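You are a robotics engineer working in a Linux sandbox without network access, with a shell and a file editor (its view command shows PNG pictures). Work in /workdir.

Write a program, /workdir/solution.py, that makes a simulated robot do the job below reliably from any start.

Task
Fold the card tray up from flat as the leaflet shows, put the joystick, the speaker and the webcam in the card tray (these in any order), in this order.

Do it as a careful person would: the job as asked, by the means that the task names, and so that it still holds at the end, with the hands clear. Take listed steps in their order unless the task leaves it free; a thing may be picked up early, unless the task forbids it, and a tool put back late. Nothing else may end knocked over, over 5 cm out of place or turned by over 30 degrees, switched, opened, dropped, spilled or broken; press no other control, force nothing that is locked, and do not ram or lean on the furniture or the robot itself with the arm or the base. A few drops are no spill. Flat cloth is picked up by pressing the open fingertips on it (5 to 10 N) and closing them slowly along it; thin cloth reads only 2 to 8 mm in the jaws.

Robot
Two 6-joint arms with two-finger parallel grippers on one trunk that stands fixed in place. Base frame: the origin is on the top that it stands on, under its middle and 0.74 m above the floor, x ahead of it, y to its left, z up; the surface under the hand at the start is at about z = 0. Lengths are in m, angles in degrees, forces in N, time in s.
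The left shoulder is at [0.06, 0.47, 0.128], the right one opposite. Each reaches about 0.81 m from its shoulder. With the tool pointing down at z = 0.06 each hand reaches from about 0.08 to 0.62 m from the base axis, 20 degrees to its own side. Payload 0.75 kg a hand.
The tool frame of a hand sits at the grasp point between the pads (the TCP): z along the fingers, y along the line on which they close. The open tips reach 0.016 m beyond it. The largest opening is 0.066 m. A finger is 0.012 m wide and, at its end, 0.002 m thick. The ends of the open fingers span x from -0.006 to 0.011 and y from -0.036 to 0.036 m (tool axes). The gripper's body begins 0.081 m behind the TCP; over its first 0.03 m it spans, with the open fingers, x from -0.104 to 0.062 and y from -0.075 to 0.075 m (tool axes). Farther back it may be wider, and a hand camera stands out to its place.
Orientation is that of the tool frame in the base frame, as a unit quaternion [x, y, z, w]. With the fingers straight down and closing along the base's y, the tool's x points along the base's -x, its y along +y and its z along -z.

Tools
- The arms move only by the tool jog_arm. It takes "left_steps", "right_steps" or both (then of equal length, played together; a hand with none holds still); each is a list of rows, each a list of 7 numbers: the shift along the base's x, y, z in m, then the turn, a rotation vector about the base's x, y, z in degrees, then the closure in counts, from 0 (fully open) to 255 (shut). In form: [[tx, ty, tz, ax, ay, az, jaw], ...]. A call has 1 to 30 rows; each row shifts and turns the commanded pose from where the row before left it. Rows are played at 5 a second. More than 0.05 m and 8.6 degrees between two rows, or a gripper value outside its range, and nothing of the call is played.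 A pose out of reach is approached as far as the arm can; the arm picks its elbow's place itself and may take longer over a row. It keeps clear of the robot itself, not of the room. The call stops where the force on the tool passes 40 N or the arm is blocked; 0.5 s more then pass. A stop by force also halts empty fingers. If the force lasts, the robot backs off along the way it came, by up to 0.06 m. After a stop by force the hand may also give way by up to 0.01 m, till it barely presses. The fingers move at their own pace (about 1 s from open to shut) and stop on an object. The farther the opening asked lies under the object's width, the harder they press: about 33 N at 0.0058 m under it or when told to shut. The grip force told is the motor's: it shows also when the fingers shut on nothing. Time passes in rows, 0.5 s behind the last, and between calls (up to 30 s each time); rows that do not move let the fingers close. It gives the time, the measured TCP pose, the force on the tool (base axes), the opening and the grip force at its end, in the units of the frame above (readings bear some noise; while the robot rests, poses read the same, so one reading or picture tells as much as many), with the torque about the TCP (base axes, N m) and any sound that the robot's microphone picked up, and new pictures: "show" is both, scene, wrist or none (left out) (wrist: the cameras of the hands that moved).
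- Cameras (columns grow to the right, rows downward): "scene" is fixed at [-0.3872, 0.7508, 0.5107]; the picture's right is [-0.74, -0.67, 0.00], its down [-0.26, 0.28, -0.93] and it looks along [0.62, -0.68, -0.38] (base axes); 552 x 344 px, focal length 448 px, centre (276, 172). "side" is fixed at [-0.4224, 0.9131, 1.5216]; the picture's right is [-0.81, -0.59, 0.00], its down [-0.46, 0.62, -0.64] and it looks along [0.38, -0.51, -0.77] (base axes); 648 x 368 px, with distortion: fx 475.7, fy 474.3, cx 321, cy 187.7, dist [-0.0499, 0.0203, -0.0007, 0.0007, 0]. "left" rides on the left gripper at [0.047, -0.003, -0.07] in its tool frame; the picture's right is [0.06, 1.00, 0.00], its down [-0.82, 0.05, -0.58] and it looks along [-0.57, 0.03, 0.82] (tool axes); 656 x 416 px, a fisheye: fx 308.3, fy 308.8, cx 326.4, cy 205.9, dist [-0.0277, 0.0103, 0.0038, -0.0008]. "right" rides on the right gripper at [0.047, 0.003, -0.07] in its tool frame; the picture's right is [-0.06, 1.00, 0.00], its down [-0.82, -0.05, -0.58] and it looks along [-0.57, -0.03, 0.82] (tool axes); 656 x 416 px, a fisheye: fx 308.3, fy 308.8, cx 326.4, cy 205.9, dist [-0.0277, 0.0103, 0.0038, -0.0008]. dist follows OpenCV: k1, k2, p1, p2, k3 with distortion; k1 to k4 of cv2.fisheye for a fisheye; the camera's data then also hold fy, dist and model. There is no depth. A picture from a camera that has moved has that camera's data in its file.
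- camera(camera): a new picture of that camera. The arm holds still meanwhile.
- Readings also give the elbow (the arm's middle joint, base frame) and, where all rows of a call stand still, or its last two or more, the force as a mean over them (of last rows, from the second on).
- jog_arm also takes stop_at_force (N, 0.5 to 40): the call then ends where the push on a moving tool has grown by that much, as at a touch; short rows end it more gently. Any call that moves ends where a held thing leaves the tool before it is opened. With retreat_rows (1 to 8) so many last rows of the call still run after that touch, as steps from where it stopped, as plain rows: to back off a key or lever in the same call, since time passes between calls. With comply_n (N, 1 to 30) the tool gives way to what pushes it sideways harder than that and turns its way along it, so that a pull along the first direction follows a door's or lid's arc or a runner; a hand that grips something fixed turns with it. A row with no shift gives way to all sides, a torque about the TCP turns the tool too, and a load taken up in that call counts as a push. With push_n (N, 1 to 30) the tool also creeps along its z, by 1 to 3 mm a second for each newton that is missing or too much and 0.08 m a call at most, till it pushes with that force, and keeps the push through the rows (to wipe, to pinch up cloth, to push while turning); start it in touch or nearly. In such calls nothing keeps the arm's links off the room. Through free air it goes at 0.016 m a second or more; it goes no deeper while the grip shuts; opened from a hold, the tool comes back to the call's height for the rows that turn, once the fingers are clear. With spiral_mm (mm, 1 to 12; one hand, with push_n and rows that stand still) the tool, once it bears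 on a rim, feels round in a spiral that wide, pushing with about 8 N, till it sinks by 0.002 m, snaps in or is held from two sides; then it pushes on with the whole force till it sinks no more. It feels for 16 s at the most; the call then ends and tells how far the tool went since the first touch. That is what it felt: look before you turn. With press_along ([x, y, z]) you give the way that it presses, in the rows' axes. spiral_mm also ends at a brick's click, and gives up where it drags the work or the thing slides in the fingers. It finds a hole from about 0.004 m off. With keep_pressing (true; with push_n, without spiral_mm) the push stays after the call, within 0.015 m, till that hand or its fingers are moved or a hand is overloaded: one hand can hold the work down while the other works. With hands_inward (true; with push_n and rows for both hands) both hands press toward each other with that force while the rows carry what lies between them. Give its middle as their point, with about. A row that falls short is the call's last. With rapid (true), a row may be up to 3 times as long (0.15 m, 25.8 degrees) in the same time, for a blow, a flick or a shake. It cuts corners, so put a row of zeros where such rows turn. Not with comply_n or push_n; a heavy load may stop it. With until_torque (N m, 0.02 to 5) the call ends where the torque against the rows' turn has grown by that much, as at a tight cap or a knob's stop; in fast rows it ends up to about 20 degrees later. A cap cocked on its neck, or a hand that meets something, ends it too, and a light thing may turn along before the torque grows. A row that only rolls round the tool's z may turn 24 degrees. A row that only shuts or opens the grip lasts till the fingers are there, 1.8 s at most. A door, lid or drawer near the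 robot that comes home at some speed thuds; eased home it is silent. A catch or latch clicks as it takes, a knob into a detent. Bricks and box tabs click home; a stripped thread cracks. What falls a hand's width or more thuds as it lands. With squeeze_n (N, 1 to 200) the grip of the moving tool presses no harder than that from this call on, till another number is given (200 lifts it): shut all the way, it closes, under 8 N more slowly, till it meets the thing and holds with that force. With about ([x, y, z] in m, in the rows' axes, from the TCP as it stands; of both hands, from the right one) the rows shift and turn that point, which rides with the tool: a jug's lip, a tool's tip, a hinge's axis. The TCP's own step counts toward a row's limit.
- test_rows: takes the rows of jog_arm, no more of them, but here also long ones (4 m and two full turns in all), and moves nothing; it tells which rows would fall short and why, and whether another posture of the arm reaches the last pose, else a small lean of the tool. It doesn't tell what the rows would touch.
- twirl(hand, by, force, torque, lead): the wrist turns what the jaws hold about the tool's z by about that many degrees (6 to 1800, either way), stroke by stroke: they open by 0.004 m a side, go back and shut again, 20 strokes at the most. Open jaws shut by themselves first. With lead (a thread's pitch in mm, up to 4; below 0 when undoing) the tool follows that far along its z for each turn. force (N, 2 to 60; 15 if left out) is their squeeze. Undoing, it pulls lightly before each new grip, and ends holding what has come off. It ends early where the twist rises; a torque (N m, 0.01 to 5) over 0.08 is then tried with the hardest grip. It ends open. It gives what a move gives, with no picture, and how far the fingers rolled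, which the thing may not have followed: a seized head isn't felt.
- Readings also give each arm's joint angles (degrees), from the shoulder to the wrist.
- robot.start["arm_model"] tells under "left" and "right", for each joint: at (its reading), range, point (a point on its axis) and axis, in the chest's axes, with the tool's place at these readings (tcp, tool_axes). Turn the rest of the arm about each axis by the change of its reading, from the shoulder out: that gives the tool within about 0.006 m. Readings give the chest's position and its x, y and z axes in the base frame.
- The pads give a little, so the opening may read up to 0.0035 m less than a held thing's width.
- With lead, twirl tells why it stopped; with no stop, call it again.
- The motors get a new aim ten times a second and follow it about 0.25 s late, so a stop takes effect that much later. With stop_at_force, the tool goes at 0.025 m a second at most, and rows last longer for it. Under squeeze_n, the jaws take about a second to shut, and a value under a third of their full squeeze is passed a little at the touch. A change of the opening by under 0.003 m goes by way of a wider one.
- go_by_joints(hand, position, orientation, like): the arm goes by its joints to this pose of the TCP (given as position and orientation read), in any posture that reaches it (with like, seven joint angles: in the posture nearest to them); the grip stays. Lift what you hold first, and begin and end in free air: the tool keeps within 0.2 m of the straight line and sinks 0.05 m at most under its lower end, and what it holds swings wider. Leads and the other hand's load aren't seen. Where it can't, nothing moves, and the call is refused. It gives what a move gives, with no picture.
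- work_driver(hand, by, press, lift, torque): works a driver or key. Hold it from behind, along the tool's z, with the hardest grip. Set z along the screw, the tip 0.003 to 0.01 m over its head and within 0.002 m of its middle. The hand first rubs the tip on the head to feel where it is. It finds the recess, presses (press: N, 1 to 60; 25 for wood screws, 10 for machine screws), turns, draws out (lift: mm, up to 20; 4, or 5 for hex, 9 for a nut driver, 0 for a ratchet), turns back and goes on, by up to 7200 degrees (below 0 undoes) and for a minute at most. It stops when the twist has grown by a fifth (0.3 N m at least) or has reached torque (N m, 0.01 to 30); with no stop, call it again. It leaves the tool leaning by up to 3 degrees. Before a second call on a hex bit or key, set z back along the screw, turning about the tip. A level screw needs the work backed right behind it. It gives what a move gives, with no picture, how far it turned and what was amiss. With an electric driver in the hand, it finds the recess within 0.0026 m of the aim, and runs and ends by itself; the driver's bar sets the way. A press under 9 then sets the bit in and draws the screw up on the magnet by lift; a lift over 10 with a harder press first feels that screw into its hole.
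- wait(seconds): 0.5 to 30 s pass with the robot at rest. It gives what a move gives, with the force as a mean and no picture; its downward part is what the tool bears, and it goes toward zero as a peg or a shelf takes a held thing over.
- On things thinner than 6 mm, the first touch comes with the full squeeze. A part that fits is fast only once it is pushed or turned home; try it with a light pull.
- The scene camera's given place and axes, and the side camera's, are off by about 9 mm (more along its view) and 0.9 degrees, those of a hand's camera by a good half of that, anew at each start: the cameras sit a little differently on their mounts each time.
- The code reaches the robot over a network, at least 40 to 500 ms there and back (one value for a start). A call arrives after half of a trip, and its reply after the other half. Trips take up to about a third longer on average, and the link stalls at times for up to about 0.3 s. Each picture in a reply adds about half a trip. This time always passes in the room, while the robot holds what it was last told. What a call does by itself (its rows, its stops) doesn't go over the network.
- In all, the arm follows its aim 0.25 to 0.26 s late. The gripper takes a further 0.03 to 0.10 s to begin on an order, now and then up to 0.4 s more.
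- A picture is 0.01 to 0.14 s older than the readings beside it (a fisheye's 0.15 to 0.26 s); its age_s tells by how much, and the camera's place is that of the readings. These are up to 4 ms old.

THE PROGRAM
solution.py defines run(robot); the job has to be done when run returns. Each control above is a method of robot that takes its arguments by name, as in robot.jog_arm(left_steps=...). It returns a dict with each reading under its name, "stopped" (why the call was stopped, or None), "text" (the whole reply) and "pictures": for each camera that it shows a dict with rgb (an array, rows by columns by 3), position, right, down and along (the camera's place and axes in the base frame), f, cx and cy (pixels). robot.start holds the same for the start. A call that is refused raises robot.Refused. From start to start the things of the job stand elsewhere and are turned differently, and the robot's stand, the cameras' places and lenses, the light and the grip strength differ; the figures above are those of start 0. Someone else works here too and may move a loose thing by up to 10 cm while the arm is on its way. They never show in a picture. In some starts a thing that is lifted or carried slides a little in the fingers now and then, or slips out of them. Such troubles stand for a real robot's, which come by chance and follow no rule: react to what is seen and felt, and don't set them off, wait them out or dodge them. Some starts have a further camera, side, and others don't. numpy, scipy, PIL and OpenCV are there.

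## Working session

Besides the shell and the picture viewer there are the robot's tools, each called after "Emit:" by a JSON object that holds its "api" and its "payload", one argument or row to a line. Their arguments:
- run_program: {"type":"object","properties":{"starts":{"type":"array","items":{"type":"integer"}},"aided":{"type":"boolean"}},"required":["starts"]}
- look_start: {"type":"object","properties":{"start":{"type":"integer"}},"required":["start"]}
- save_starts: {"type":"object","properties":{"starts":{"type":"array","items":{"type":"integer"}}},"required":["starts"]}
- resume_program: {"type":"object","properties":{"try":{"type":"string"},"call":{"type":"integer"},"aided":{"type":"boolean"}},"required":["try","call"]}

Start 0 reads:
time: 0.0
left_position: [0.3951, 0.4713, 0.2327]
left_orientation: [0.0, 1.0, -0.001, -0.01]
left_ft_force: [0.1, -0.3, -0.7]
left_ft_torque: [-0.01, -0.02, 0.02]
left_grip_width: 0.0659
left_grasp_force: 0.2
left_joint angles: [-0.3, -3.9, 0.0, 93.7, 0.1, 91.4, -0.3]
left_elbow: [0.0989, 0.4713, 0.4291]
right_position: [0.3028, -0.4181, 0.2382]
right_orientation: [-0.001, 1.0, -0.001, -0.007]
right_ft_force: [0.4, -0.3, -1.0]
right_ft_torque: [-0.04, 0.02, -0.01]
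right_grip_width: 0.0659
right_grasp_force: 0.1
right_joint angles: [12.0, -20.4, 0.0, 108.9, 0.1, 92.4, 11.9]
right_elbow: [0.0117, -0.4793, 0.4307]
chest position: [0.0002, 0.0001, 0.1279]
chest axes: [[1.0, 0.0, 0.0], [0.0, 1.0, 0.0], [0.0, 0.0, 1.0]]
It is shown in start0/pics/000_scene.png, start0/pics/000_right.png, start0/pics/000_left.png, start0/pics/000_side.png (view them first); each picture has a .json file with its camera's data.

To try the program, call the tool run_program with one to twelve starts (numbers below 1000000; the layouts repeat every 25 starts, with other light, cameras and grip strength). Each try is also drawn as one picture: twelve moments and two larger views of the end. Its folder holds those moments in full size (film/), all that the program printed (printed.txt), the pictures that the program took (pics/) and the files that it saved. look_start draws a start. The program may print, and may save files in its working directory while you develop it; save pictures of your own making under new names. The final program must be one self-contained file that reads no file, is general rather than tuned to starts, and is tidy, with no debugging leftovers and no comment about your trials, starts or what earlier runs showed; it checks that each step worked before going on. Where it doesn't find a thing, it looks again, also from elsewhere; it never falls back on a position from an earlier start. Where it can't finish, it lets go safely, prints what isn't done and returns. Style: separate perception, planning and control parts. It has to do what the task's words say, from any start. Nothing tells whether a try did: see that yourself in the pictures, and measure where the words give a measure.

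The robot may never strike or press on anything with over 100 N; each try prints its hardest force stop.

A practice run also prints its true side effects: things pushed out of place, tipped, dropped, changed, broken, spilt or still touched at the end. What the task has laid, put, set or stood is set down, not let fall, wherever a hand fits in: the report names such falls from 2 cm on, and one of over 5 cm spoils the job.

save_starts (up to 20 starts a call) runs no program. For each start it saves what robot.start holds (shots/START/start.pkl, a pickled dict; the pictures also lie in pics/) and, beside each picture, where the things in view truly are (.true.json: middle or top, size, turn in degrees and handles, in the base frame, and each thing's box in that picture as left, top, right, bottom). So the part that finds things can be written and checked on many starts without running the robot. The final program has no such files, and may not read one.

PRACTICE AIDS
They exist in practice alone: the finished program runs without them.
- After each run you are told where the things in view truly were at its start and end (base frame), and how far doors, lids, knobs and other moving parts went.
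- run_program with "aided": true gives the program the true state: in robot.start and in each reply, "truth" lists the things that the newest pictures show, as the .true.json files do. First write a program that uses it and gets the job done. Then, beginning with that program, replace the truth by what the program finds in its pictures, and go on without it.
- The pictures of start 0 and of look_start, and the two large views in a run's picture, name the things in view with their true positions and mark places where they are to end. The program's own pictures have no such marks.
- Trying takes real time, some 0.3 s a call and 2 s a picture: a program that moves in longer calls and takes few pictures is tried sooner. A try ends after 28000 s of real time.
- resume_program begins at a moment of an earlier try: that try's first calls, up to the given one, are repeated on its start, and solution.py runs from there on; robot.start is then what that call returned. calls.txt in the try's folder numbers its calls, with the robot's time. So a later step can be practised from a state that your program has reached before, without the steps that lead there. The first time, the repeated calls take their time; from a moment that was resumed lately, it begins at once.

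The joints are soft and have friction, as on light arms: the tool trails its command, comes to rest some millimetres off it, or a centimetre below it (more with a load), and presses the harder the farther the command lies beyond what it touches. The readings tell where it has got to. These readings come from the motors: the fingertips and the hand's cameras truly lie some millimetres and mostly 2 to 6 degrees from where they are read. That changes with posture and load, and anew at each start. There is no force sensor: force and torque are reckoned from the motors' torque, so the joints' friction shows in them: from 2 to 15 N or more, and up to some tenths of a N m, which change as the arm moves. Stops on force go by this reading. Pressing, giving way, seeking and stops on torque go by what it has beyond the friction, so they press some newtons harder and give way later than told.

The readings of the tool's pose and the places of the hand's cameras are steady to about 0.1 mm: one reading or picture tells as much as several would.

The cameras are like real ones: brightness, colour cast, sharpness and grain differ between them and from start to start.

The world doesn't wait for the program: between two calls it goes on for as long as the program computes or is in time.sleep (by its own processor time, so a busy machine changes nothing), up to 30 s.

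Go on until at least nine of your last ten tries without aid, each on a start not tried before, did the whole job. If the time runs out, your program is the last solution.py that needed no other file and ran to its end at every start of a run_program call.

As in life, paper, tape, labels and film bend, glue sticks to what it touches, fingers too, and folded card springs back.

```bash
cd /workdir; ls -laR . | head -60; nproc; free -g; python3 -V; python3 -c "import cv2, scipy, numpy; print(cv2.__version__, scipy.__version__, numpy.__version__)"
```

```text
.:
total 16
drwxr-xr-x  4 agent agent 4096 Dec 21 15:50 .
drwxr-xr-x 22 root  root  4096 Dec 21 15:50 ..
drwxr-xr-x  2 agent agent 4096 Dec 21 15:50 pics
drwxr-xr-x  3 agent agent 4096 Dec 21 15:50 start0

./pics:
total 8
drwxr-xr-x 2 agent agent 4096 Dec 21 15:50 .
drwxr-xr-x 4 agent agent 4096 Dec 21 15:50 ..

./start0:
total 12
drwxr-xr-x 3 agent agent 4096 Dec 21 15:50 .
drwxr-xr-x 4 agent agent 4096 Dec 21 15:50 ..
drwxr-xr-x 2 agent agent 4096 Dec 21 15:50 pics

./start0/pics:
total 1384
drwxr-xr-x 2 agent agent   4096 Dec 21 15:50 .
drwxr-xr-x 3 agent agent   4096 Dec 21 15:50 ..
-rw-r--r-- 1 agent agent    276 Jan  1  1970 000_left.json
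-rw-r--r-- 1 agent agent 343306 Jan  1  1970 000_left.png
-rw-r--r-- 1 agent agent    278 Jan  1  1970 000_right.json
-rw-r--r-- 1 agent agent 317136 Jan  1  1970 000_right.png
-rw-r--r-- 1 agent agent    199 Jan  1  1970 000_scene.json
-rw-r--r-- 1 agent agent 326876 Jan  1  1970 000_scene.png
-rw-r--r-- 1 agent agent    276 Jan  1  1970 000_side.json
-rw-r--r-- 1 agent agent 398833 Jan  1  1970 000_side.png
2
               total        used        free      shared  buff/cache   available
Mem:               3           0           3           0           0           3
Swap:              0           0           0
Python 3.13.15
4.12.0 1.16.1 2.3.5
```

View /workdir/start0/pics/000_scene.png

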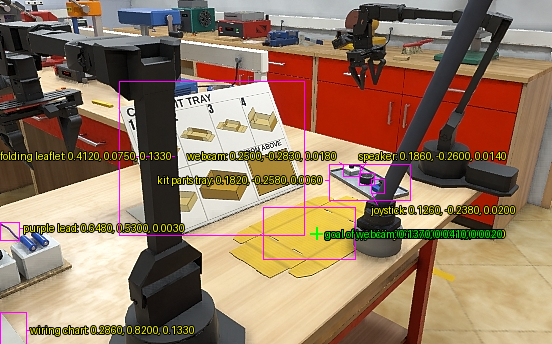

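View /workdir/start0/pics/000_side.png

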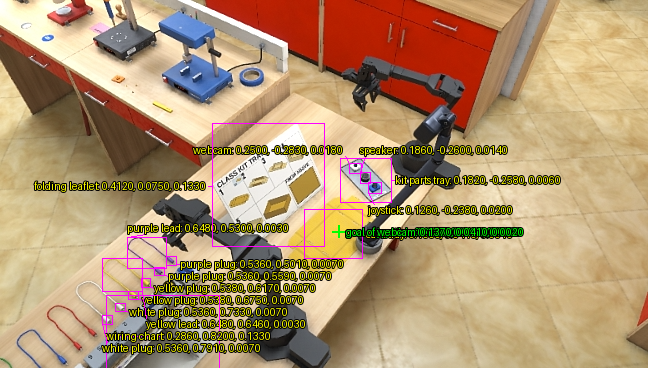

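View /workdir/start0/pics/000_left.png

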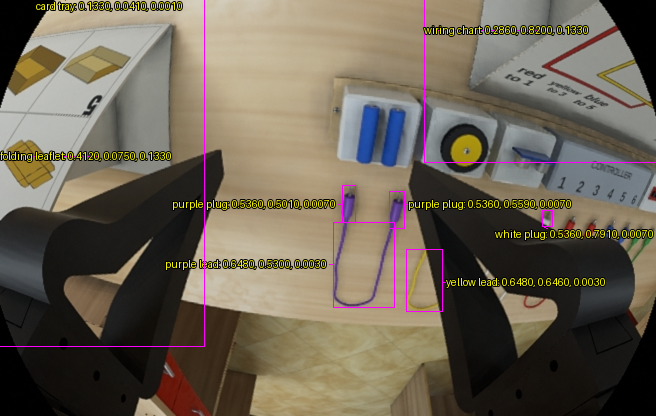

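View /workdir/start0/pics/000_right.png

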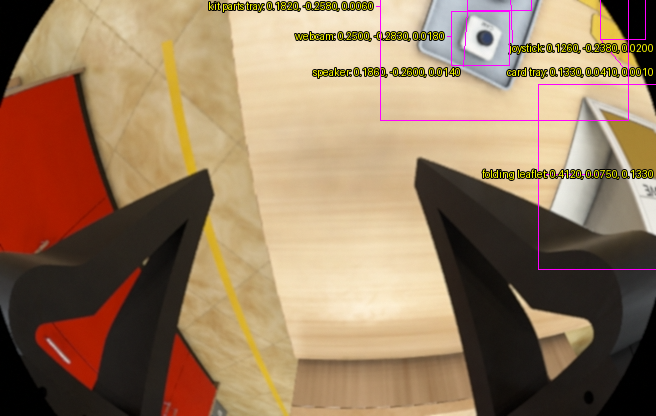

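Emit:
{"api": "save_starts", "payload": {
  "starts": [0,1,2,3,4,5,6,7,8,9,10,11,12,13,14,15,16,17,18,19]
}}

```text
shots/0: start.pkl, pics/000_scene.true.json, pics/000_right.true.json, pics/000_left.true.json, pics/000_side.true.json
shots/1: start.pkl, pics/000_scene.true.json, pics/000_right.true.json, pics/000_left.true.json, pics/000_side.true.json
shots/2: start.pkl, pics/000_scene.true.json, pics/000_right.true.json, pics/000_left.true.json, pics/000_side.true.json
shots/3: start.pkl, pics/000_scene.true.json, pics/000_right.true.json, pics/000_left.true.json, pics/000_side.true.json
shots/4: start.pkl, pics/000_scene.true.json, pics/000_right.true.json, pics/000_left.true.json, pics/000_side.true.json
shots/5: start.pkl, pics/000_scene.true.json, pics/000_right.true.json, pics/000_left.true.json, pics/000_side.true.json
shots/6: start.pkl, pics/000_scene.true.json, pics/000_right.true.json, pics/000_left.true.json, pics/000_side.true.json
shots/7: start.pkl, pics/000_scene.true.json, pics/000_right.true.json, pics/000_left.true.json, pics/000_side.true.json
shots/8: start.pkl, pics/000_scene.true.json, pics/000_right.true.json, pics/000_left.true.json, pics/000_side.true.json
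shots/9: start.pkl, pics/000_scene.true.json, pics/000_right.true.json, pics/000_left.true.json, pics/000_side.true.json
shots/10: start.pkl, pics/000_scene.true.json, pics/000_right.true.json, pics/000_left.true.json, pics/000_side.true.json
shots/11: start.pkl, pics/000_scene.true.json, pics/000_right.true.json, pics/000_left.true.json, pics/000_side.true.json
shots/12: start.pkl, pics/000_scene.true.json, pics/000_right.true.json, pics/000_left.true.json, pics/000_side.true.json
shots/13: start.pkl, pics/000_scene.true.json, pics/000_right.true.json, pics/000_left.true.json, pics/000_side.true.json
shots/14: start.pkl, pics/000_scene.true.json, pics/000_right.true.json, pics/000_left.true.json, pics/000_side.true.json
shots/15: start.pkl, pics/000_scene.true.json, pics/000_right.true.json, pics/000_left.true.json, pics/000_side.true.json
shots/16: start.pkl, pics/000_scene.true.json, pics/000_right.true.json, pics/000_left.true.json, pics/000_side.true.json
shots/17: start.pkl, pics/000_scene.true.json, pics/000_right.true.json, pics/000_left.true.json, pics/000_side.true.json
shots/18: start.pkl, pics/000_scene.true.json, pics/000_right.true.json, pics/000_left.true.json, pics/000_side.true.json
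shots/19: start.pkl, pics/000_scene.true.json, pics/000_right.true.json, pics/000_left.true.json, pics/000_side.true.json
```

```bash
cd /workdir; for f in start0/pics/*.json; do echo $f; cat $f; echo; done
```

```text
start0/pics/000_left.json
{"position": [0.3507, 0.4689, 0.3045], "right": [-0.0588, 0.9982, -0.0017], "down": [0.8282, 0.0496, 0.5582], "along": [0.5574, 0.0314, -0.8297], "f": 308.3, "cx": 326.4, "cy": 205.9, "fy": 308.8, "dist": [-0.0277, 0.0103, 0.0038, -0.0008], "model": "fisheye", "age_s": 0.162}
start0/pics/000_right.json
{"position": [0.2565, -0.4156, 0.3087], "right": [0.0588, 0.9982, -0.0039], "down": [0.8243, -0.0464, 0.5644], "along": [0.5632, -0.0364, -0.8255], "f": 308.3, "cx": 326.4, "cy": 205.9, "fy": 308.8, "dist": [-0.0277, 0.0103, 0.0038, -0.0008], "model": "fisheye", "age_s": 0.255}
start0/pics/000_scene.json
{"position": [-0.3872, 0.7508, 0.5107], "right": [-0.7391, -0.6736, 0.0], "down": [-0.2557, 0.2806, -0.9251], "along": [0.6232, -0.6838, -0.3796], "f": 448.5, "cx": 276.0, "cy": 172.0, "age_s": 0.02}
start0/pics/000_side.json
{"position": [-0.4224, 0.9131, 1.5216], "right": [-0.8059, -0.592, 0.0], "down": [-0.457, 0.6222, -0.6356], "along": [0.3763, -0.5123, -0.772], "f": 475.7, "cx": 321.0, "cy": 187.7, "fy": 474.3, "dist": [-0.0499, 0.0203, -0.0007, 0.0007, 0], "model": "radial", "age_s": 0.028}
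```

Emit:
{"api": "save_starts", "payload": {
  "starts": [20,21,22,23,24]
}}

```text
shots/20: start.pkl, pics/000_scene.true.json, pics/000_right.true.json, pics/000_left.true.json, pics/000_side.true.json
shots/21: start.pkl, pics/000_scene.true.json, pics/000_right.true.json, pics/000_left.true.json, pics/000_side.true.json
shots/22: start.pkl, pics/000_scene.true.json, pics/000_right.true.json, pics/000_left.true.json, pics/000_side.true.json
shots/23: start.pkl, pics/000_scene.true.json, pics/000_right.true.json, pics/000_left.true.json, pics/000_side.true.json
shots/24: start.pkl, pics/000_scene.true.json, pics/000_right.true.json, pics/000_left.true.json, pics/000_side.true.json
```

```bash
cd /workdir; ls shots/0 shots/0/pics; cat shots/0/pics/000_scene.true.json; echo; python3 -c "
import pickle
s=pickle.load(open('shots/0/start.pkl','rb'))
for k,v in s.items():
    if k!='pictures': print(k, ':', v)
print({k:{a:b for a,b in v.items() if a!='rgb'} for k,v in s['pictures'].items()})
"
```

```text
shots/0:
pics
start.pkl

shots/0/pics:
000_left.json
000_left.png
000_left.true.json
000_right.json
000_right.png
000_right.true.json
000_scene.json
000_scene.png
000_scene.true.json
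000_side.json
000_side.png
000_side.true.json
{"time_s": 0.0, "things": [{"name": "card tray", "centre": [0.133, 0.041, 0.001], "size": [0.191, 0.132, 0.002], "yaw": -94.0, "tilt": 0, "foot_top_z": [0.0, 0.002], "box": [263, 207, 355, 259]}, {"name": "joystick", "centre": [0.126, -0.238, 0.02], "size": [0.046, 0.032, 0.032], "yaw": -110.0, "tilt": 0, "foot_top_z": [0.004, 0.036], "box": [371, 179, 384, 193]}, {"name": "card tray inside", "top": [0.137, 0.041, 0.002], "size": [0.152, 0.106], "yaw": -94.0}, {"name": "speaker", "centre": [0.186, -0.26, 0.014], "size": [0.04, 0.04, 0.02], "yaw": -110.0, "tilt": 0, "foot_top_z": [0.004, 0.024], "box": [359, 173, 374, 185]}, {"name": "webcam", "centre": [0.25, -0.283, 0.018], "size": [0.036, 0.036, 0.027], "yaw": -110.0, "tilt": 0, "foot_top_z": [0.004, 0.031], "box": [343, 164, 360, 176]}, {"name": "purple plug", "centre": [0.536, 0.501, 0.007], "size": [0.013, 0.013, 0.05], "yaw": 90.0, "tilt": 90, "foot_top_z": [0.0, 0.013]}, {"name": "purple plug", "centre": [0.536, 0.559, 0.007], "size": [0.013, 0.013, 0.05], "yaw": 90.0, "tilt": 90, "foot_top_z": [0.0, 0.013]}, {"name": "yellow plug", "centre": [0.538, 0.617, 0.007], "size": [0.013, 0.013, 0.046], "yaw": 90.0, "tilt": 90, "foot_top_z": [0.0, 0.013]}, {"name": "kit parts tray", "centre": [0.182, -0.258, 0.006], "size": [0.11, 0.22, 0.011], "yaw": -110.0, "tilt": 0, "foot_top_z": [0.0, 0.011], "box": [329, 164, 410, 200]}, {"name": "yellow plug", "centre": [0.538, 0.675, 0.007], "size": [0.013, 0.013, 0.046], "yaw": 90.0, "tilt": 90, "foot_top_z": [0.0, 0.013]}, {"name": "purple lead", "centre": [0.648, 0.53, 0.003], "corners": [[0.713, 0.557, 0.002], [0.559, 0.559, 0.007], [0.559, 0.501, 0.007], [0.715, 0.508, 0.002]], "top_z": 0.007, "box": [0, 222, 19, 240]}, {"name": "white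 plug", "centre": [0.536, 0.733, 0.007], "size": [0.013, 0.013, 0.05], "yaw": 90.0, "tilt": 90, "foot_top_z": [0.0, 0.013]}, {"name": "yellow lead", "centre": [0.648, 0.646, 0.003], "corners": [[0.713, 0.673, 0.002], [0.559, 0.675, 0.007], [0.559, 0.617, 0.007], [0.715, 0.624, 0.002]], "top_z": 0.007}, {"name": "wiring chart", "centre": [0.286, 0.82, 0.133], "size": [0.42, 0.193, 0.265], "yaw": 90.0, "tilt": 0, "foot_top_z": [0.0, 0.265], "box": [0, 312, 26, 344]}, {"name": "white plug", "centre": [0.536, 0.791, 0.007], "size": [0.013, 0.013, 0.05], "yaw": 90.0, "tilt": 90, "foot_top_z": [0.0, 0.013]}, {"name": "folding leaflet", "centre": [0.412, 0.075, 0.133], "size": [0.42, 0.193, 0.265], "yaw": -95.0, "tilt": 0, "foot_top_z": [0.0, 0.265], "box": [119, 81, 304, 235]}]}
stopped : None
text : time: 0.0
left_position: [0.3951, 0.4713, 0.2327]
left_orientation: [0.0, 1.0, -0.001, -0.01]
left_ft_force: [0.1, -0.3, -0.7]
left_ft_torque: [-0.01, -0.02, 0.02]
left_grip_width: 0.0659
left_grasp_force: 0.2
left_joint angles: [-0.3, -3.9, 0.0, 93.7, 0.1, 91.4, -0.3]
left_elbow: [0.0989, 0.4713, 0.4291]
right_position: [0.3028, -0.4181, 0.2382]
right_orientation: [-0.001, 1.0, -0.001, -0.007]
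right_ft_force: [0.4, -0.3, -1.0]
right_ft_torque: [-0.04, 0.02, -0.01]
right_grip_width: 0.0659
right_grasp_force: 0.1
right_joint angles: [12.0, -20.4, 0.0, 108.9, 0.1, 92.4, 11.9]
right_elbow: [0.0117, -0.4793, 0.4307]
chest position: [0.0002, 0.0001, 0.1279]
chest axes: [[1.0, 0.0, 0.0], [0.0, 1.0, 0.0], [0.0, 0.0, 1.0]]
time : 0.0
left_position : [0.3951, 0.4713, 0.2327]
left_orientation : [0.0, 1.0, -0.001, -0.01]
left_ft_force : [0.1, -0.3, -0.7]
left_ft_torque : [-0.01, -0.02, 0.02]
left_grip_width : 0.0659
left_grasp_force : 0.2
left_joint angles : [-0.3, -3.9, 0.0, 93.7, 0.1, 91.4, -0.3]
left_elbow : [0.0989, 0.4713, 0.4291]
right_position : [0.3028, -0.4181, 0.2382]
right_orientation : [-0.001, 1.0, -0.001, -0.007]
right_ft_force : [0.4, -0.3, -1.0]
right_ft_torque : [-0.04, 0.02, -0.01]
right_grip_width : 0.0659
right_grasp_force : 0.1
right_joint angles : [12.0, -20.4, 0.0, 108.9, 0.1, 92.4, 11.9]
right_elbow : [0.0117, -0.4793, 0.4307]
chest position : [0.0002, 0.0001, 0.1279]
chest axes : [[1.0, 0.0, 0.0], [0.0, 1.0, 0.0], [0.0, 0.0, 1.0]]
arm_model : {'left': {'at': [-0.28, -3.86, 0.0, 93.65, 0.09, 91.42, -0.34], 'range': [[-175.0, 175.0], [-104.0, 70.0], [0.0, 0.0], [2.0, 178.0], [-175.0, 175.0], [-105.0, 126.0], [-175.0, 175.0]], 'point': [[0.06, 0.47, -0.048], [0.06, 0.47, 0.0], [0.06, 0.47, 0.0], [0.0992, 0.4702, 0.3034], [0.2992, 0.4712, 0.3041], [0.3992, 0.4717, 0.3044], [0.397, 0.4715, 0.1997]], 'axis': [[0.0, 0.0, -1.0], [-0.0049, 1.0, 0.0], [0.0, 0.0, 0.0], [-0.0049, 1.0, 0.0], [-1.0, -0.0049, -0.0036], [-0.0049, 1.0, -0.0015], [0.0212, 0.0016, 0.9998]], 'slides': [False, False, False, False, False, False, False], 'tcp': [0.3951, 0.4713, 0.1047], 'tool_axes': [[-0.9998, 0.0002, 0.0204], [0.0002, 1.0, -0.0016], [-0.0204, -0.0016, -0.9998]]}, 'right':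 {'at': [12.02, -20.42, 0.0, 108.89, 0.07, 92.35, 11.87], 'range': [[-175.0, 175.0], [-104.0, 70.0], [0.0, 0.0], [2.0, 178.0], [-175.0, 175.0], [-105.0, 126.0], [-175.0, 175.0]], 'point': [[0.06, -0.47, -0.048], [0.06, -0.47, 0.0], [0.06, -0.47, 0.0], [0.0122, -0.4802, 0.302], [0.2078, -0.4385, 0.3073], [0.3055, -0.4177, 0.31], [0.304, -0.4179, 0.2052]], 'axis': [[0.0, 0.0, 1.0], [-0.2082, 0.9781, 0.0], [0.0, 0.0, 0.0], [-0.2082, 0.9781, 0.0], [0.9777, 0.2081, 0.0267], [-0.2082, 0.9781, 0.0012], [-0.0143, -0.0018, -0.9999]], 'slides': [False, False, False, False, False, False, False], 'tcp': [0.3028, -0.4181, 0.1102], 'tool_axes': [[-0.9999, -0.0019, 0.0135], [-0.0019, 1.0, -0.0018], [-0.0135, -0.0018, -0.9999]]}}
{'scene': {'position': array([-0.3872,  0.7508,  0.5107]), 'right': array([-0.7391, -0.6736,  0.    ]), 'down': array([-0.2557,  0.2806, -0.9251]), 'along': array([ 0.6232, -0.6838, -0.3796]), 'f': 448.5, 'cx': 276.0, 'cy': 172.0, 'age_s': 0.02}, 'right': {'position': array([ 0.2565, -0.4156,  0.3087]), 'right': array([ 0.0588,  0.9982, -0.0039]), 'down': array([ 0.8243, -0.0464,  0.5644]), 'along': array([ 0.5632, -0.0364, -0.8255]), 'f': 308.3, 'cx': 326.4, 'cy': 205.9, 'fy': 308.8, 'dist': array([-0.0277,  0.0103,  0.0038, -0.0008]), 'model': 'fisheye', 'age_s': 0.255}, 'left': {'position': array([0.3507, 0.4689, 0.3045]), 'right': array([-0.0588,  0.9982, -0.0017]), 'down': array([0.8282, 0.0496, 0.5582]), 'along': array([ 0.5574,  0.0314, -0.8297]), 'f': 308.3, 'cx': 326.4, 'cy': 205.9, 'fy': 308.8, 'dist': array([-0.0277,  0.0103,  0.0038, -0.0008]), 'model': 'fisheye', 'age_s': 0.162}, 'side': {'position': array([-0.4224,  0.9131,  1.5216]), 'right': array([-0.8059, -0.592 ,  0.    ]), 'down': array([-0.457 ,  0.6222, -0.6356]), 'along': array([ 0.3763,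 -0.5123, -0.772 ]), 'f': 475.7, 'cx': 321.0, 'cy': 187.7, 'fy': 474.3, 'dist': array([-0.0499,  0.0203, -0.0007,  0.0007,  0.    ]), 'model': 'radial', 'age_s': 0.028}}
```

```bash
cd /workdir; mkdir -p tmp; cat > tmp/ov.py <<'E'
import json,glob,pickle,numpy as np,cv2
ims=[]
for s in range(25):
    d={}
    for f in glob.glob(f'shots/{s}/pics/*.true.json'):
        for t in json.load(open(f))['things']:
            d[t['name']]=t
    st=pickle.load(open(f'shots/{s}/start.pkl','rb'))
    print(s, st['left_position'],st['right_position'],st['chest position'], st['arm_model']['left']['point'][1], np.round(st['pictures']['scene']['position'],2))
    for n in ['card tray','card tray inside','joystick','speaker','webcam','kit parts tray','folding leaflet']:
        t=d.get(n)
        print('   ',n, t and (t.get('centre',t.get('top')),t['size'],t['yaw']))
    ims.append(st['pictures']['scene']['rgb'])
    print('    others', sorted(set(d)-{'card tray','card tray inside','joystick','speaker','webcam','kit parts tray','folding leaflet'}), [v['rgb'].shape for v in st['pictures'].values()])
for k in range(3):
    sub=[cv2.resize(i,(552,344)) for i in ims[k*9:k*9+9]]
    while len(sub)<9: sub.append(sub[0]*0)
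    cv2.imwrite(f'tmp/scenes{k}.png',np.vstack([np.hstack(sub[i*3:i*3+3]) for i in range(3)])[:,:,::-1])
E
python3 tmp/ov.py
```

```text
0 [0.3951, 0.4713, 0.2327] [0.3028, -0.4181, 0.2382] [0.0002, 0.0001, 0.1279] [0.06, 0.47, 0.0] [-0.39  0.75  0.51]
    card tray ([0.133, 0.041, 0.001], [0.191, 0.132, 0.002], -94.0)
    card tray inside ([0.137, 0.041, 0.002], [0.152, 0.106], -94.0)
    joystick ([0.126, -0.238, 0.02], [0.046, 0.032, 0.032], -110.0)
    speaker ([0.186, -0.26, 0.014], [0.04, 0.04, 0.02], -110.0)
    webcam ([0.25, -0.283, 0.018], [0.036, 0.036, 0.027], -110.0)
    kit parts tray ([0.182, -0.258, 0.006], [0.11, 0.22, 0.011], -110.0)
    folding leaflet ([0.412, 0.075, 0.133], [0.42, 0.193, 0.265], -95.0)
    others ['purple lead', 'purple plug', 'white plug', 'wiring chart', 'yellow lead', 'yellow plug'] [(344, 552, 3), (416, 656, 3), (416, 656, 3), (368, 648, 3)]
1 [0.395, 0.4686, 0.2366] [0.3222, -0.4815, 0.2433] [-0.0, -0.0001, 0.128] [0.06, 0.47, 0.0] [-0.49  1.08  0.57]
    card tray ([0.155, 0.028, 0.001], [0.191, 0.132, 0.002], -76.0)
    card tray inside ([0.159, 0.029, 0.002], [0.152, 0.106], -76.0)
    joystick ([0.313, -0.294, 0.02], [0.046, 0.032, 0.032], 64.0)
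    speaker ([0.255, -0.266, 0.014], [0.04, 0.04, 0.02], 64.0)
    webcam ([0.194, -0.236, 0.018], [0.036, 0.036, 0.027], 64.0)
    kit parts tray ([0.259, -0.268, 0.006], [0.11, 0.22, 0.011], 64.0)
    folding leaflet ([0.41, 0.097, 0.133], [0.42, 0.193, 0.265], -93.0)
    others ['card tray left back ear', 'purple lead', 'purple plug', 'white plug', 'wiring chart', 'yellow lead', 'yellow plug'] [(344, 552, 3), (416, 656, 3), (416, 656, 3), (368, 648, 3)]
2 [0.3945, 0.4685, 0.2017] [0.3259, -0.4209, 0.3299] [0.0002, -0.0002, 0.1282] [0.06, 0.47, 0.0] [-0.37  0.76  0.57]
    card tray ([0.156, 0.035, 0.001], [0.191, 0.132, 0.002], -83.0)
    card tray inside ([0.16, 0.035, 0.002], [0.152, 0.106], -83.0)
    joystick ([0.078, -0.275, 0.02], [0.046, 0.032, 0.032], -105.0)
    speaker ([0.14, -0.291, 0.014], [0.04, 0.04, 0.02], -105.0)
    webcam ([0.206, -0.309, 0.018], [0.036, 0.036, 0.027], -105.0)
    kit parts tray ([0.136, -0.29, 0.006], [0.11, 0.22, 0.011], -105.0)
    folding leaflet None
    others ['card tray left back ear', 'purple lead', 'purple plug', 'white lead', 'white plug', 'wiring chart', 'yellow lead', 'yellow plug'] [(344, 552, 3), (416, 656, 3), (416, 656, 3), (368, 648, 3)]
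3 [0.3958, 0.4719, 0.2673] [0.3443, -0.4484, 0.2749] [0.0001, -0.0001, 0.128] [0.06, 0.47, 0.0] [-0.74 -0.5   0.36]
    card tray ([0.13, 0.1, 0.001], [0.191, 0.132, 0.002], -90.0)
    card tray inside ([0.134, 0.1, 0.002], [0.152, 0.106], -90.0)
    joystick ([0.032, -0.176, 0.02], [0.046, 0.032, 0.032], -177.0)
    speaker ([0.035, -0.24, 0.014], [0.04, 0.04, 0.02], -177.0)
    webcam ([0.038, -0.308, 0.018], [0.036, 0.036, 0.027], -177.0)
    kit parts tray None
    folding leaflet None
    others ['card tray left back ear', 'card tray left inner wall', 'card tray left wall top', 'purple lead', 'purple plug', 'white plug', 'wiring chart', 'yellow lead'] [(344, 552, 3), (416, 656, 3), (416, 656, 3), (368, 648, 3)]
4 [0.3485, 0.0484, 0.2023] [0.3543, -0.3422, 0.2973] [-0.0, -0.0001, 0.1279] [0.06, 0.47, 0.0] [-0.44  0.92  0.65]
    card tray ([0.146, 0.1, 0.001], [0.191, 0.132, 0.002], -91.0)
    card tray inside ([0.15, 0.1, 0.002], [0.152, 0.106], -91.0)
    joystick ([0.223, -0.283, 0.02], [0.046, 0.032, 0.032], 0.0)
    speaker ([0.223, -0.219, 0.014], [0.04, 0.04, 0.02], 0.0)
    webcam ([0.223, -0.151, 0.018], [0.036, 0.036, 0.027], 0.0)
    kit parts tray ([0.223, -0.223, 0.006], [0.11, 0.22, 0.011], 0.0)
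    folding leaflet ([0.416, 0.112, 0.133], [0.42, 0.193, 0.265], -85.0)
    others ['card tray back wall', 'card tray front wall', 'card tray left back ear', 'card tray left outer wall', 'card tray left wall top', 'card tray right back ear', 'card tray right inner wall', 'card tray right outer wall', 'card tray right wall top'] [(344, 552, 3), (416, 656, 3), (416, 656, 3), (368, 648, 3)]
5 [0.2868, -0.0153, 0.202] [0.2711, -0.4089, 0.3076] [0.0001, -0.0001, 0.1281] [0.06, 0.47, 0.0] [-0.33  0.63  0.44]
    card tray ([0.165, 0.062, 0.001], [0.191, 0.132, 0.002], -90.0)
    card tray inside ([0.169, 0.062, 0.002], [0.152, 0.106], -90.0)
    joystick ([0.184, -0.221, 0.02], [0.046, 0.032, 0.032], 136.0)
    speaker ([0.139, -0.267, 0.014], [0.04, 0.04, 0.02], 136.0)
    webcam ([0.092, -0.316, 0.018], [0.036, 0.036, 0.027], 136.0)
    kit parts tray None
    folding leaflet ([0.425, 0.086, 0.133], [0.42, 0.193, 0.265], -97.0)
    others ['card tray back wall', 'card tray front wall', 'card tray left back ear', 'card tray left outer wall', 'card tray left wall top', 'card tray right back ear', 'card tray right front ear', 'card tray right inner wall', 'card tray right outer wall', 'card tray right wall top'] [(344, 552, 3), (416, 656, 3), (416, 656, 3), (368, 648, 3)]
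6 [0.3942, 0.4715, 0.202] [0.3251, -0.4407, 0.3289] [0.0001, -0.0001, 0.128] [0.06, 0.47, 0.0] [-0.47 -0.62  0.56]
    card tray ([0.133, 0.105, 0.001], [0.191, 0.132, 0.002], -91.0)
    card tray inside ([0.137, 0.105, 0.002], [0.152, 0.106], -91.0)
    joystick ([0.131, -0.198, 0.02], [0.046, 0.032, 0.032], -171.0)
    speaker ([0.14, -0.261, 0.014], [0.04, 0.04, 0.02], -171.0)
    webcam ([0.151, -0.328, 0.018], [0.036, 0.036, 0.027], -171.0)
    kit parts tray None
    folding leaflet ([0.414, 0.103, 0.133], [0.42, 0.193, 0.265], -103.0)
    others ['card tray left back ear', 'card tray left inner wall', 'card tray left wall top', 'purple lead', 'purple plug', 'white plug', 'wiring chart', 'yellow lead', 'yellow plug'] [(344, 552, 3), (416, 656, 3), (416, 656, 3), (368, 648, 3)]
7 [0.2868, 0.0136, 0.2024] [0.3417, -0.4229, 0.2386] [-0.0, 0.0001, 0.128] [0.06, 0.47, 0.0] [-0.39  0.65  0.36]
    card tray ([0.152, 0.112, 0.001], [0.191, 0.132, 0.002], -99.0)
    card tray inside ([0.156, 0.112, 0.002], [0.152, 0.106], -99.0)
    joystick ([0.112, -0.312, 0.02], [0.046, 0.032, 0.032], -34.0)
    speaker ([0.147, -0.259, 0.014], [0.04, 0.04, 0.02], -34.0)
    webcam ([0.185, -0.202, 0.018], [0.036, 0.036, 0.027], -34.0)
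    kit parts tray None
    folding leaflet ([0.402, 0.08, 0.133], [0.42, 0.193, 0.265], -80.0)
    others ['card tray back wall', 'card tray front wall', 'card tray left back ear', 'card tray left outer wall', 'card tray left wall top', 'card tray right back ear', 'card tray right front ear', 'card tray right inner wall', 'card tray right outer wall', 'card tray right wall top'] [(344, 552, 3), (416, 656, 3), (416, 656, 3), (368, 648, 3)]
8 [0.2868, -0.0065, 0.2021] [0.3607, -0.3315, 0.238] [0.0, -0.0, 0.1282] [0.06, 0.47, 0.0] [-0.35  0.62  0.37]
    card tray ([0.175, 0.101, 0.001], [0.191, 0.132, 0.002], -92.0)
    card tray inside ([0.179, 0.101, 0.002], [0.152, 0.106], -92.0)
    joystick ([0.219, -0.289, 0.02], [0.046, 0.032, 0.032], 17.0)
    speaker ([0.2, -0.228, 0.014], [0.04, 0.04, 0.02], 17.0)
    webcam ([0.18, -0.163, 0.018], [0.036, 0.036, 0.027], 17.0)
    kit parts tray ([0.201, -0.232, 0.006], [0.11, 0.22, 0.011], 17.0)
    folding leaflet ([0.415, 0.02, 0.133], [0.42, 0.193, 0.265], -89.0)
    others ['card tray back wall', 'card tray front wall', 'card tray left back ear', 'card tray left outer wall', 'card tray right back ear', 'card tray right front ear', 'card tray right inner wall', 'card tray right outer wall', 'card tray right wall top'] [(344, 552, 3), (416, 656, 3), (416, 656, 3), (368, 648, 3)]
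9 [0.2867, -0.0022, 0.2022] [0.3239, -0.3379, 0.273] [-0.0, -0.0, 0.1281] [0.06, 0.47, 0.0] [-0.37  0.63  0.44]
    card tray ([0.166, 0.108, 0.001], [0.191, 0.132, 0.002], -95.0)
    card tray inside ([0.17, 0.108, 0.002], [0.152, 0.106], -95.0)
    joystick ([0.194, -0.291, 0.02], [0.046, 0.032, 0.032], 31.0)
    speaker ([0.161, -0.236, 0.014], [0.04, 0.04, 0.02], 31.0)
    webcam ([0.126, -0.178, 0.018], [0.036, 0.036, 0.027], 31.0)
    kit parts tray ([0.163, -0.24, 0.006], [0.11, 0.22, 0.011], 31.0)
    folding leaflet ([0.406, -0.015, 0.133], [0.42, 0.193, 0.265], -96.0)
    others ['card tray back wall', 'card tray front wall', 'card tray left back ear', 'card tray left outer wall', 'card tray right back ear', 'card tray right front ear', 'card tray right inner wall', 'card tray right outer wall', 'card tray right wall top'] [(344, 552, 3), (416, 656, 3), (416, 656, 3), (368, 648, 3)]
10 [0.3962, 0.4714, 0.2849] [0.2675, -0.3953, 0.2923] [0.0001, 0.0, 0.128] [0.06, 0.47, 0.0] [-0.56  0.74  0.32]
    card tray ([0.143, 0.034, 0.001], [0.191, 0.132, 0.002], -90.0)
    card tray inside ([0.147, 0.034, 0.002], [0.152, 0.106], -90.0)
    joystick ([0.042, -0.25, 0.02], [0.046, 0.032, 0.032], -110.0)
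    speaker ([0.102, -0.273, 0.014], [0.04, 0.04, 0.02], -110.0)
    webcam ([0.166, -0.296, 0.018], [0.036, 0.036, 0.027], -110.0)
    kit parts tray ([0.098, -0.271, 0.006], [0.11, 0.22, 0.011], -110.0)
    folding leaflet None
    others ['card tray right back ear', 'card tray right inner wall', 'purple lead', 'purple plug', 'white plug', 'wiring chart', 'yellow lead', 'yellow plug'] [(344, 552, 3), (416, 656, 3), (416, 656, 3), (368, 648, 3)]
11 [0.2869, 0.0108, 0.2024] [0.3972, -0.4423, 0.2806] [0.0001, -0.0, 0.1281] [0.06, 0.47, 0.0] [-0.7  -0.99  0.57]
    card tray ([0.161, 0.107, 0.001], [0.191, 0.132, 0.002], -93.0)
    card tray inside ([0.165, 0.107, 0.002], [0.152, 0.106], -93.0)
    joystick ([0.04, -0.258, 0.02], [0.046, 0.032, 0.032], -54.0)
    speaker ([0.092, -0.22, 0.014], [0.04, 0.04, 0.02], -54.0)
    webcam ([0.147, -0.18, 0.018], [0.036, 0.036, 0.027], -54.0)
    kit parts tray None
    folding leaflet ([0.387, 0.1, 0.133], [0.42, 0.193, 0.265], -100.0)
    others ['card tray back wall', 'card tray front wall', 'card tray left back ear', 'card tray left outer wall', 'card tray left wall top', 'card tray right back ear', 'card tray right front ear', 'card tray right inner wall', 'card tray right outer wall', 'card tray right wall top'] [(344, 552, 3), (416, 656, 3), (416, 656, 3), (368, 648, 3)]
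12 [0.3957, 0.4716, 0.2634] [0.3651, -0.4042, 0.2698] [0.0001, 0.0, 0.128] [0.06, 0.47, 0.0] [-0.53 -0.64  0.36]
    card tray ([0.182, 0.06, 0.001], [0.191, 0.132, 0.002], -87.0)
    card tray inside ([0.186, 0.06, 0.002], [0.152, 0.106], -87.0)
    joystick ([0.115, -0.256, 0.02], [0.046, 0.032, 0.032], -65.0)
    speaker ([0.173, -0.229, 0.014], [0.04, 0.04, 0.02], -65.0)
    webcam ([0.234, -0.2, 0.018], [0.036, 0.036, 0.027], -65.0)
    kit parts tray ([0.169, -0.231, 0.006], [0.11, 0.22, 0.011], -65.0)
    folding leaflet ([0.422, 0.121, 0.133], [0.42, 0.193, 0.265], -92.0)
    others ['card tray left back ear', 'card tray left inner wall', 'purple lead', 'purple plug', 'white plug', 'wiring chart', 'yellow lead'] [(344, 552, 3), (416, 656, 3), (416, 656, 3), (368, 648, 3)]
13 [0.3494, 0.0381, 0.2023] [0.363, -0.2761, 0.226] [-0.0, -0.0001, 0.1279] [0.06, 0.47, 0.0] [-0.37  0.57  0.43]
    card tray ([0.154, 0.087, 0.001], [0.191, 0.132, 0.002], -89.0)
    card tray inside ([0.158, 0.087, 0.002], [0.152, 0.106], -89.0)
    joystick ([0.205, -0.248, 0.02], [0.046, 0.032, 0.032], -83.0)
    speaker ([0.269, -0.239, 0.014], [0.04, 0.04, 0.02], -83.0)
    webcam ([0.336, -0.231, 0.018], [0.036, 0.036, 0.027], -83.0)
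    kit parts tray ([0.265, -0.24, 0.006], [0.11, 0.22, 0.011], -83.0)
    folding leaflet ([0.377, 0.101, 0.133], [0.42, 0.193, 0.265], -88.0)
    others ['card tray back wall', 'card tray front wall', 'card tray left back ear', 'card tray left outer wall', 'card tray left wall top', 'card tray right back ear', 'card tray right inner wall', 'card tray right outer wall', 'card tray right wall top'] [(344, 552, 3), (416, 656, 3), (416, 656, 3), (368, 648, 3)]
14 [0.2867, -0.0094, 0.2019] [0.3336, -0.4577, 0.3062] [-0.0, -0.0, 0.1279] [0.06, 0.47, 0.0] [-0.86 -0.85  0.58]
    card tray ([0.166, 0.095, 0.001], [0.191, 0.132, 0.002], -100.0)
    card tray inside ([0.17, 0.095, 0.002], [0.152, 0.106], -100.0)
    joystick ([0.04, -0.278, 0.02], [0.046, 0.032, 0.032], -100.0)
    speaker ([0.103, -0.289, 0.014], [0.04, 0.04, 0.02], -100.0)
    webcam ([0.17, -0.302, 0.018], [0.036, 0.036, 0.027], -100.0)
    kit parts tray None
    folding leaflet ([0.392, 0.049, 0.133], [0.42, 0.193, 0.265], -98.0)
    others ['card tray back wall', 'card tray front wall', 'card tray left back ear', 'card tray left outer wall', 'card tray left wall top', 'card tray right back ear', 'card tray right front ear', 'card tray right inner wall', 'card tray right outer wall', 'card tray right wall top'] [(344, 552, 3), (416, 656, 3), (416, 656, 3), (368, 648, 3)]
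15 [0.3963, 0.4683, 0.2803] [0.3601, -0.4033, 0.2866] [0.0, -0.0001, 0.1279] [0.06, 0.47, 0.0] [-0.35  0.76  0.54]
    card tray ([0.137, -0.043, 0.001], [0.191, 0.132, 0.002], -93.0)
    card tray inside ([0.141, -0.043, 0.002], [0.152, 0.106], -93.0)
    joystick ([0.287, -0.361, 0.02], [0.046, 0.032, 0.032], 87.0)
    speaker ([0.223, -0.357, 0.014], [0.04, 0.04, 0.02], 87.0)
    webcam ([0.155, -0.353, 0.018], [0.036, 0.036, 0.027], 87.0)
    kit parts tray ([0.227, -0.357, 0.006], [0.11, 0.22, 0.011], 87.0)
    folding leaflet ([0.414, -0.068, 0.133], [0.42, 0.193, 0.265], -89.0)
    others ['purple lead', 'purple plug', 'white plug', 'wiring chart', 'yellow lead', 'yellow plug'] [(344, 552, 3), (416, 656, 3), (416, 656, 3), (368, 648, 3)]
16 [0.2869, -0.0115, 0.2019] [0.2919, -0.3341, 0.2884] [0.0001, -0.0001, 0.1279] [0.06, 0.47, 0.0] [-0.46  0.64  0.34]
    card tray ([0.165, 0.11, 0.001], [0.191, 0.132, 0.002], -91.0)
    card tray inside ([0.169, 0.11, 0.002], [0.152, 0.106], -91.0)
    joystick ([0.066, -0.197, 0.02], [0.046, 0.032, 0.032], -131.0)
    speaker ([0.114, -0.239, 0.014], [0.04, 0.04, 0.02], -131.0)
    webcam ([0.165, -0.284, 0.018], [0.036, 0.036, 0.027], -131.0)
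    kit parts tray ([0.111, -0.237, 0.006], [0.11, 0.22, 0.011], -131.0)
    folding leaflet ([0.409, 0.051, 0.133], [0.42, 0.193, 0.265], -91.0)
    others ['card tray back wall', 'card tray front wall', 'card tray left back ear', 'card tray left outer wall', 'card tray right back ear', 'card tray right front ear', 'card tray right inner wall', 'card tray right outer wall', 'card tray right wall top'] [(344, 552, 3), (416, 656, 3), (416, 656, 3), (368, 648, 3)]
17 [0.2872, 0.0053, 0.2027] [0.2977, -0.2944, 0.3148] [-0.0001, -0.0, 0.128] [0.06, 0.47, 0.0] [-0.5   0.45  0.5 ]
    card tray ([0.129, 0.107, 0.001], [0.191, 0.132, 0.002], -88.0)
    card tray inside ([0.133, 0.107, 0.002], [0.152, 0.106], -88.0)
    joystick ([0.289, -0.291, 0.02], [0.046, 0.032, 0.032], 76.0)
    speaker ([0.227, -0.275, 0.014], [0.04, 0.04, 0.02], 76.0)
    webcam ([0.161, -0.259, 0.018], [0.036, 0.036, 0.027], 76.0)
    kit parts tray ([0.23, -0.276, 0.006], [0.11, 0.22, 0.011], 76.0)
    folding leaflet ([0.395, 0.137, 0.133], [0.42, 0.193, 0.265], -83.0)
    others ['card tray back wall', 'card tray front wall', 'card tray left back ear', 'card tray left outer wall', 'card tray right back ear', 'card tray right front ear', 'card tray right inner wall', 'card tray right outer wall', 'card tray right wall top'] [(344, 552, 3), (416, 656, 3), (416, 656, 3), (368, 648, 3)]
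18 [0.3946, 0.469, 0.202] [0.284, -0.3078, 0.3005] [-0.0002, 0.0, 0.1278] [0.06, 0.47, 0.0] [-0.4   0.75  0.47]
    card tray ([0.134, 0.098, 0.001], [0.191, 0.132, 0.002], -91.0)
    card tray inside ([0.138, 0.098, 0.002], [0.152, 0.106], -91.0)
    joystick ([0.136, -0.319, 0.02], [0.046, 0.032, 0.032], 2.0)
    speaker ([0.134, -0.255, 0.014], [0.04, 0.04, 0.02], 2.0)
    webcam ([0.132, -0.187, 0.018], [0.036, 0.036, 0.027], 2.0)
    kit parts tray ([0.134, -0.259, 0.006], [0.11, 0.22, 0.011], 2.0)
    folding leaflet ([0.387, 0.001, 0.133], [0.42, 0.193, 0.265], -88.0)
    others ['card tray left back ear', 'card tray left inner wall', 'purple lead', 'purple plug', 'white plug', 'wiring chart', 'yellow lead', 'yellow plug'] [(344, 552, 3), (416, 656, 3), (416, 656, 3), (368, 648, 3)]
19 [0.395, 0.4686, 0.2295] [0.3544, -0.3959, 0.2365] [0.0, -0.0002, 0.1279] [0.06, 0.47, 0.0] [ 0.06 -0.86  0.45]
    card tray ([0.132, 0.073, 0.001], [0.191, 0.132, 0.002], -89.0)
    card tray inside ([0.136, 0.073, 0.002], [0.152, 0.106], -89.0)
    joystick ([0.251, -0.318, 0.02], [0.046, 0.032, 0.032], 61.0)
    speaker ([0.195, -0.287, 0.014], [0.04, 0.04, 0.02], 61.0)
    webcam ([0.135, -0.255, 0.018], [0.036, 0.036, 0.027], 61.0)
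    kit parts tray ([0.198, -0.289, 0.006], [0.11, 0.22, 0.011], 61.0)
    folding leaflet ([0.407, 0.086, 0.133], [0.42, 0.193, 0.265], -80.0)
    others ['card tray left back ear', 'purple lead', 'purple plug', 'white plug', 'wiring chart', 'yellow lead', 'yellow plug'] [(344, 552, 3), (416, 656, 3), (416, 656, 3), (368, 648, 3)]
20 [0.2869, -0.003, 0.2026] [0.3563, -0.4288, 0.3017] [-0.0002, 0.0001, 0.1279] [0.06, 0.47, 0.0] [-0.59  0.48  0.35]
    card tray ([0.184, 0.081, 0.001], [0.191, 0.132, 0.002], -95.0)
    card tray inside ([0.188, 0.08, 0.002], [0.152, 0.106], -95.0)
    joystick ([0.078, -0.258, 0.02], [0.046, 0.032, 0.032], -57.0)
    speaker ([0.131, -0.222, 0.014], [0.04, 0.04, 0.02], -57.0)
    webcam ([0.188, -0.185, 0.018], [0.036, 0.036, 0.027], -57.0)
    kit parts tray None
    folding leaflet ([0.417, 0.102, 0.133], [0.42, 0.193, 0.265], -82.0)
    others ['card tray back wall', 'card tray front wall', 'card tray left back ear', 'card tray left outer wall', 'card tray left wall top', 'card tray right back ear', 'card tray right front ear', 'card tray right inner wall', 'card tray right outer wall', 'card tray right wall top'] [(344, 552, 3), (416, 656, 3), (416, 656, 3), (368, 648, 3)]
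21 [0.3948, 0.4717, 0.2023] [0.3102, -0.3317, 0.319] [0.0, -0.0001, 0.128] [0.06, 0.47, 0.0] [-0.61 -0.91  0.64]
    card tray ([0.147, 0.096, 0.001], [0.191, 0.132, 0.002], -87.0)
    card tray inside ([0.151, 0.096, 0.002], [0.152, 0.106], -87.0)
    joystick ([0.029, -0.226, 0.02], [0.046, 0.032, 0.032], -109.0)
    speaker ([0.09, -0.247, 0.014], [0.04, 0.04, 0.02], -109.0)
    webcam ([0.154, -0.27, 0.018], [0.036, 0.036, 0.027], -109.0)
    kit parts tray ([0.086, -0.246, 0.006], [0.11, 0.22, 0.011], -109.0)
    folding leaflet None
    others ['card tray left back ear', 'card tray left inner wall', 'card tray left wall top', 'purple lead', 'purple plug', 'wiring chart', 'yellow lead', 'yellow plug'] [(344, 552, 3), (416, 656, 3), (416, 656, 3), (368, 648, 3)]
22 [0.3944, 0.4688, 0.202] [0.3083, -0.2836, 0.334] [-0.0001, -0.0002, 0.1282] [0.06, 0.47, 0.0] [-0.5   0.66  0.4 ]
    card tray ([0.149, 0.066, 0.001], [0.191, 0.132, 0.002], -90.0)
    card tray inside ([0.153, 0.066, 0.002], [0.152, 0.106], -90.0)
    joystick ([0.215, -0.236, 0.02], [0.046, 0.032, 0.032], -115.0)
    speaker ([0.273, -0.263, 0.014], [0.04, 0.04, 0.02], -115.0)
    webcam ([0.335, -0.291, 0.018], [0.036, 0.036, 0.027], -115.0)
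    kit parts tray ([0.27, -0.261, 0.006], [0.11, 0.22, 0.011], -115.0)
    folding leaflet ([0.367, 0.124, 0.133], [0.42, 0.193, 0.265], -88.0)
    others ['card tray left back ear', 'card tray left inner wall', 'card tray right back ear', 'card tray right inner wall', 'purple lead', 'purple plug', 'wiring chart', 'yellow lead'] [(344, 552, 3), (416, 656, 3), (416, 656, 3), (368, 648, 3)]
23 [0.3964, 0.4713, 0.2883] [0.3373, -0.3614, 0.2941] [-0.0, 0.0001, 0.1281] [0.06, 0.47, 0.0] [-0.6  -0.4   0.54]
    card tray ([0.138, 0.02, 0.001], [0.191, 0.132, 0.002], -93.0)
    card tray inside ([0.142, 0.019, 0.002], [0.152, 0.106], -93.0)
    joystick ([0.285, -0.293, 0.02], [0.046, 0.032, 0.032], 121.0)
    speaker ([0.23, -0.326, 0.014], [0.04, 0.04, 0.02], 121.0)
    webcam ([0.172, -0.361, 0.018], [0.036, 0.036, 0.027], 121.0)
    kit parts tray ([0.234, -0.324, 0.006], [0.11, 0.22, 0.011], 121.0)
    folding leaflet None
    others ['card tray right back ear', 'card tray right inner wall', 'purple lead', 'purple plug', 'white plug', 'wiring chart', 'yellow lead', 'yellow plug'] [(344, 552, 3), (416, 656, 3), (416, 656, 3), (368, 648, 3)]
24 [0.2875, 0.0096, 0.2025] [0.3688, -0.3842, 0.3086] [0.0001, 0.0001, 0.1279] [0.06, 0.47, 0.0] [-0.84  1.2   0.58]
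    card tray ([0.13, 0.078, 0.001], [0.191, 0.132, 0.002], -88.0)
    card tray inside ([0.134, 0.078, 0.002], [0.152, 0.106], -88.0)
    joystick ([0.274, -0.229, 0.02], [0.046, 0.032, 0.032], 109.0)
    speaker ([0.213, -0.249, 0.014], [0.04, 0.04, 0.02], 109.0)
    webcam ([0.149, -0.271, 0.018], [0.036, 0.036, 0.027], 109.0)
    kit parts tray ([0.217, -0.248, 0.006], [0.11, 0.22, 0.011], 109.0)
    folding leaflet ([0.365, 0.158, 0.133], [0.42, 0.193, 0.265], -84.0)
    others ['card tray back wall', 'card tray front wall', 'card tray left back ear', 'card tray left outer wall', 'card tray right back ear', 'card tray right front ear', 'card tray right inner wall', 'card tray right outer wall', 'card tray right wall top'] [(344, 552, 3), (416, 656, 3), (416, 656, 3), (368, 648, 3)]
```

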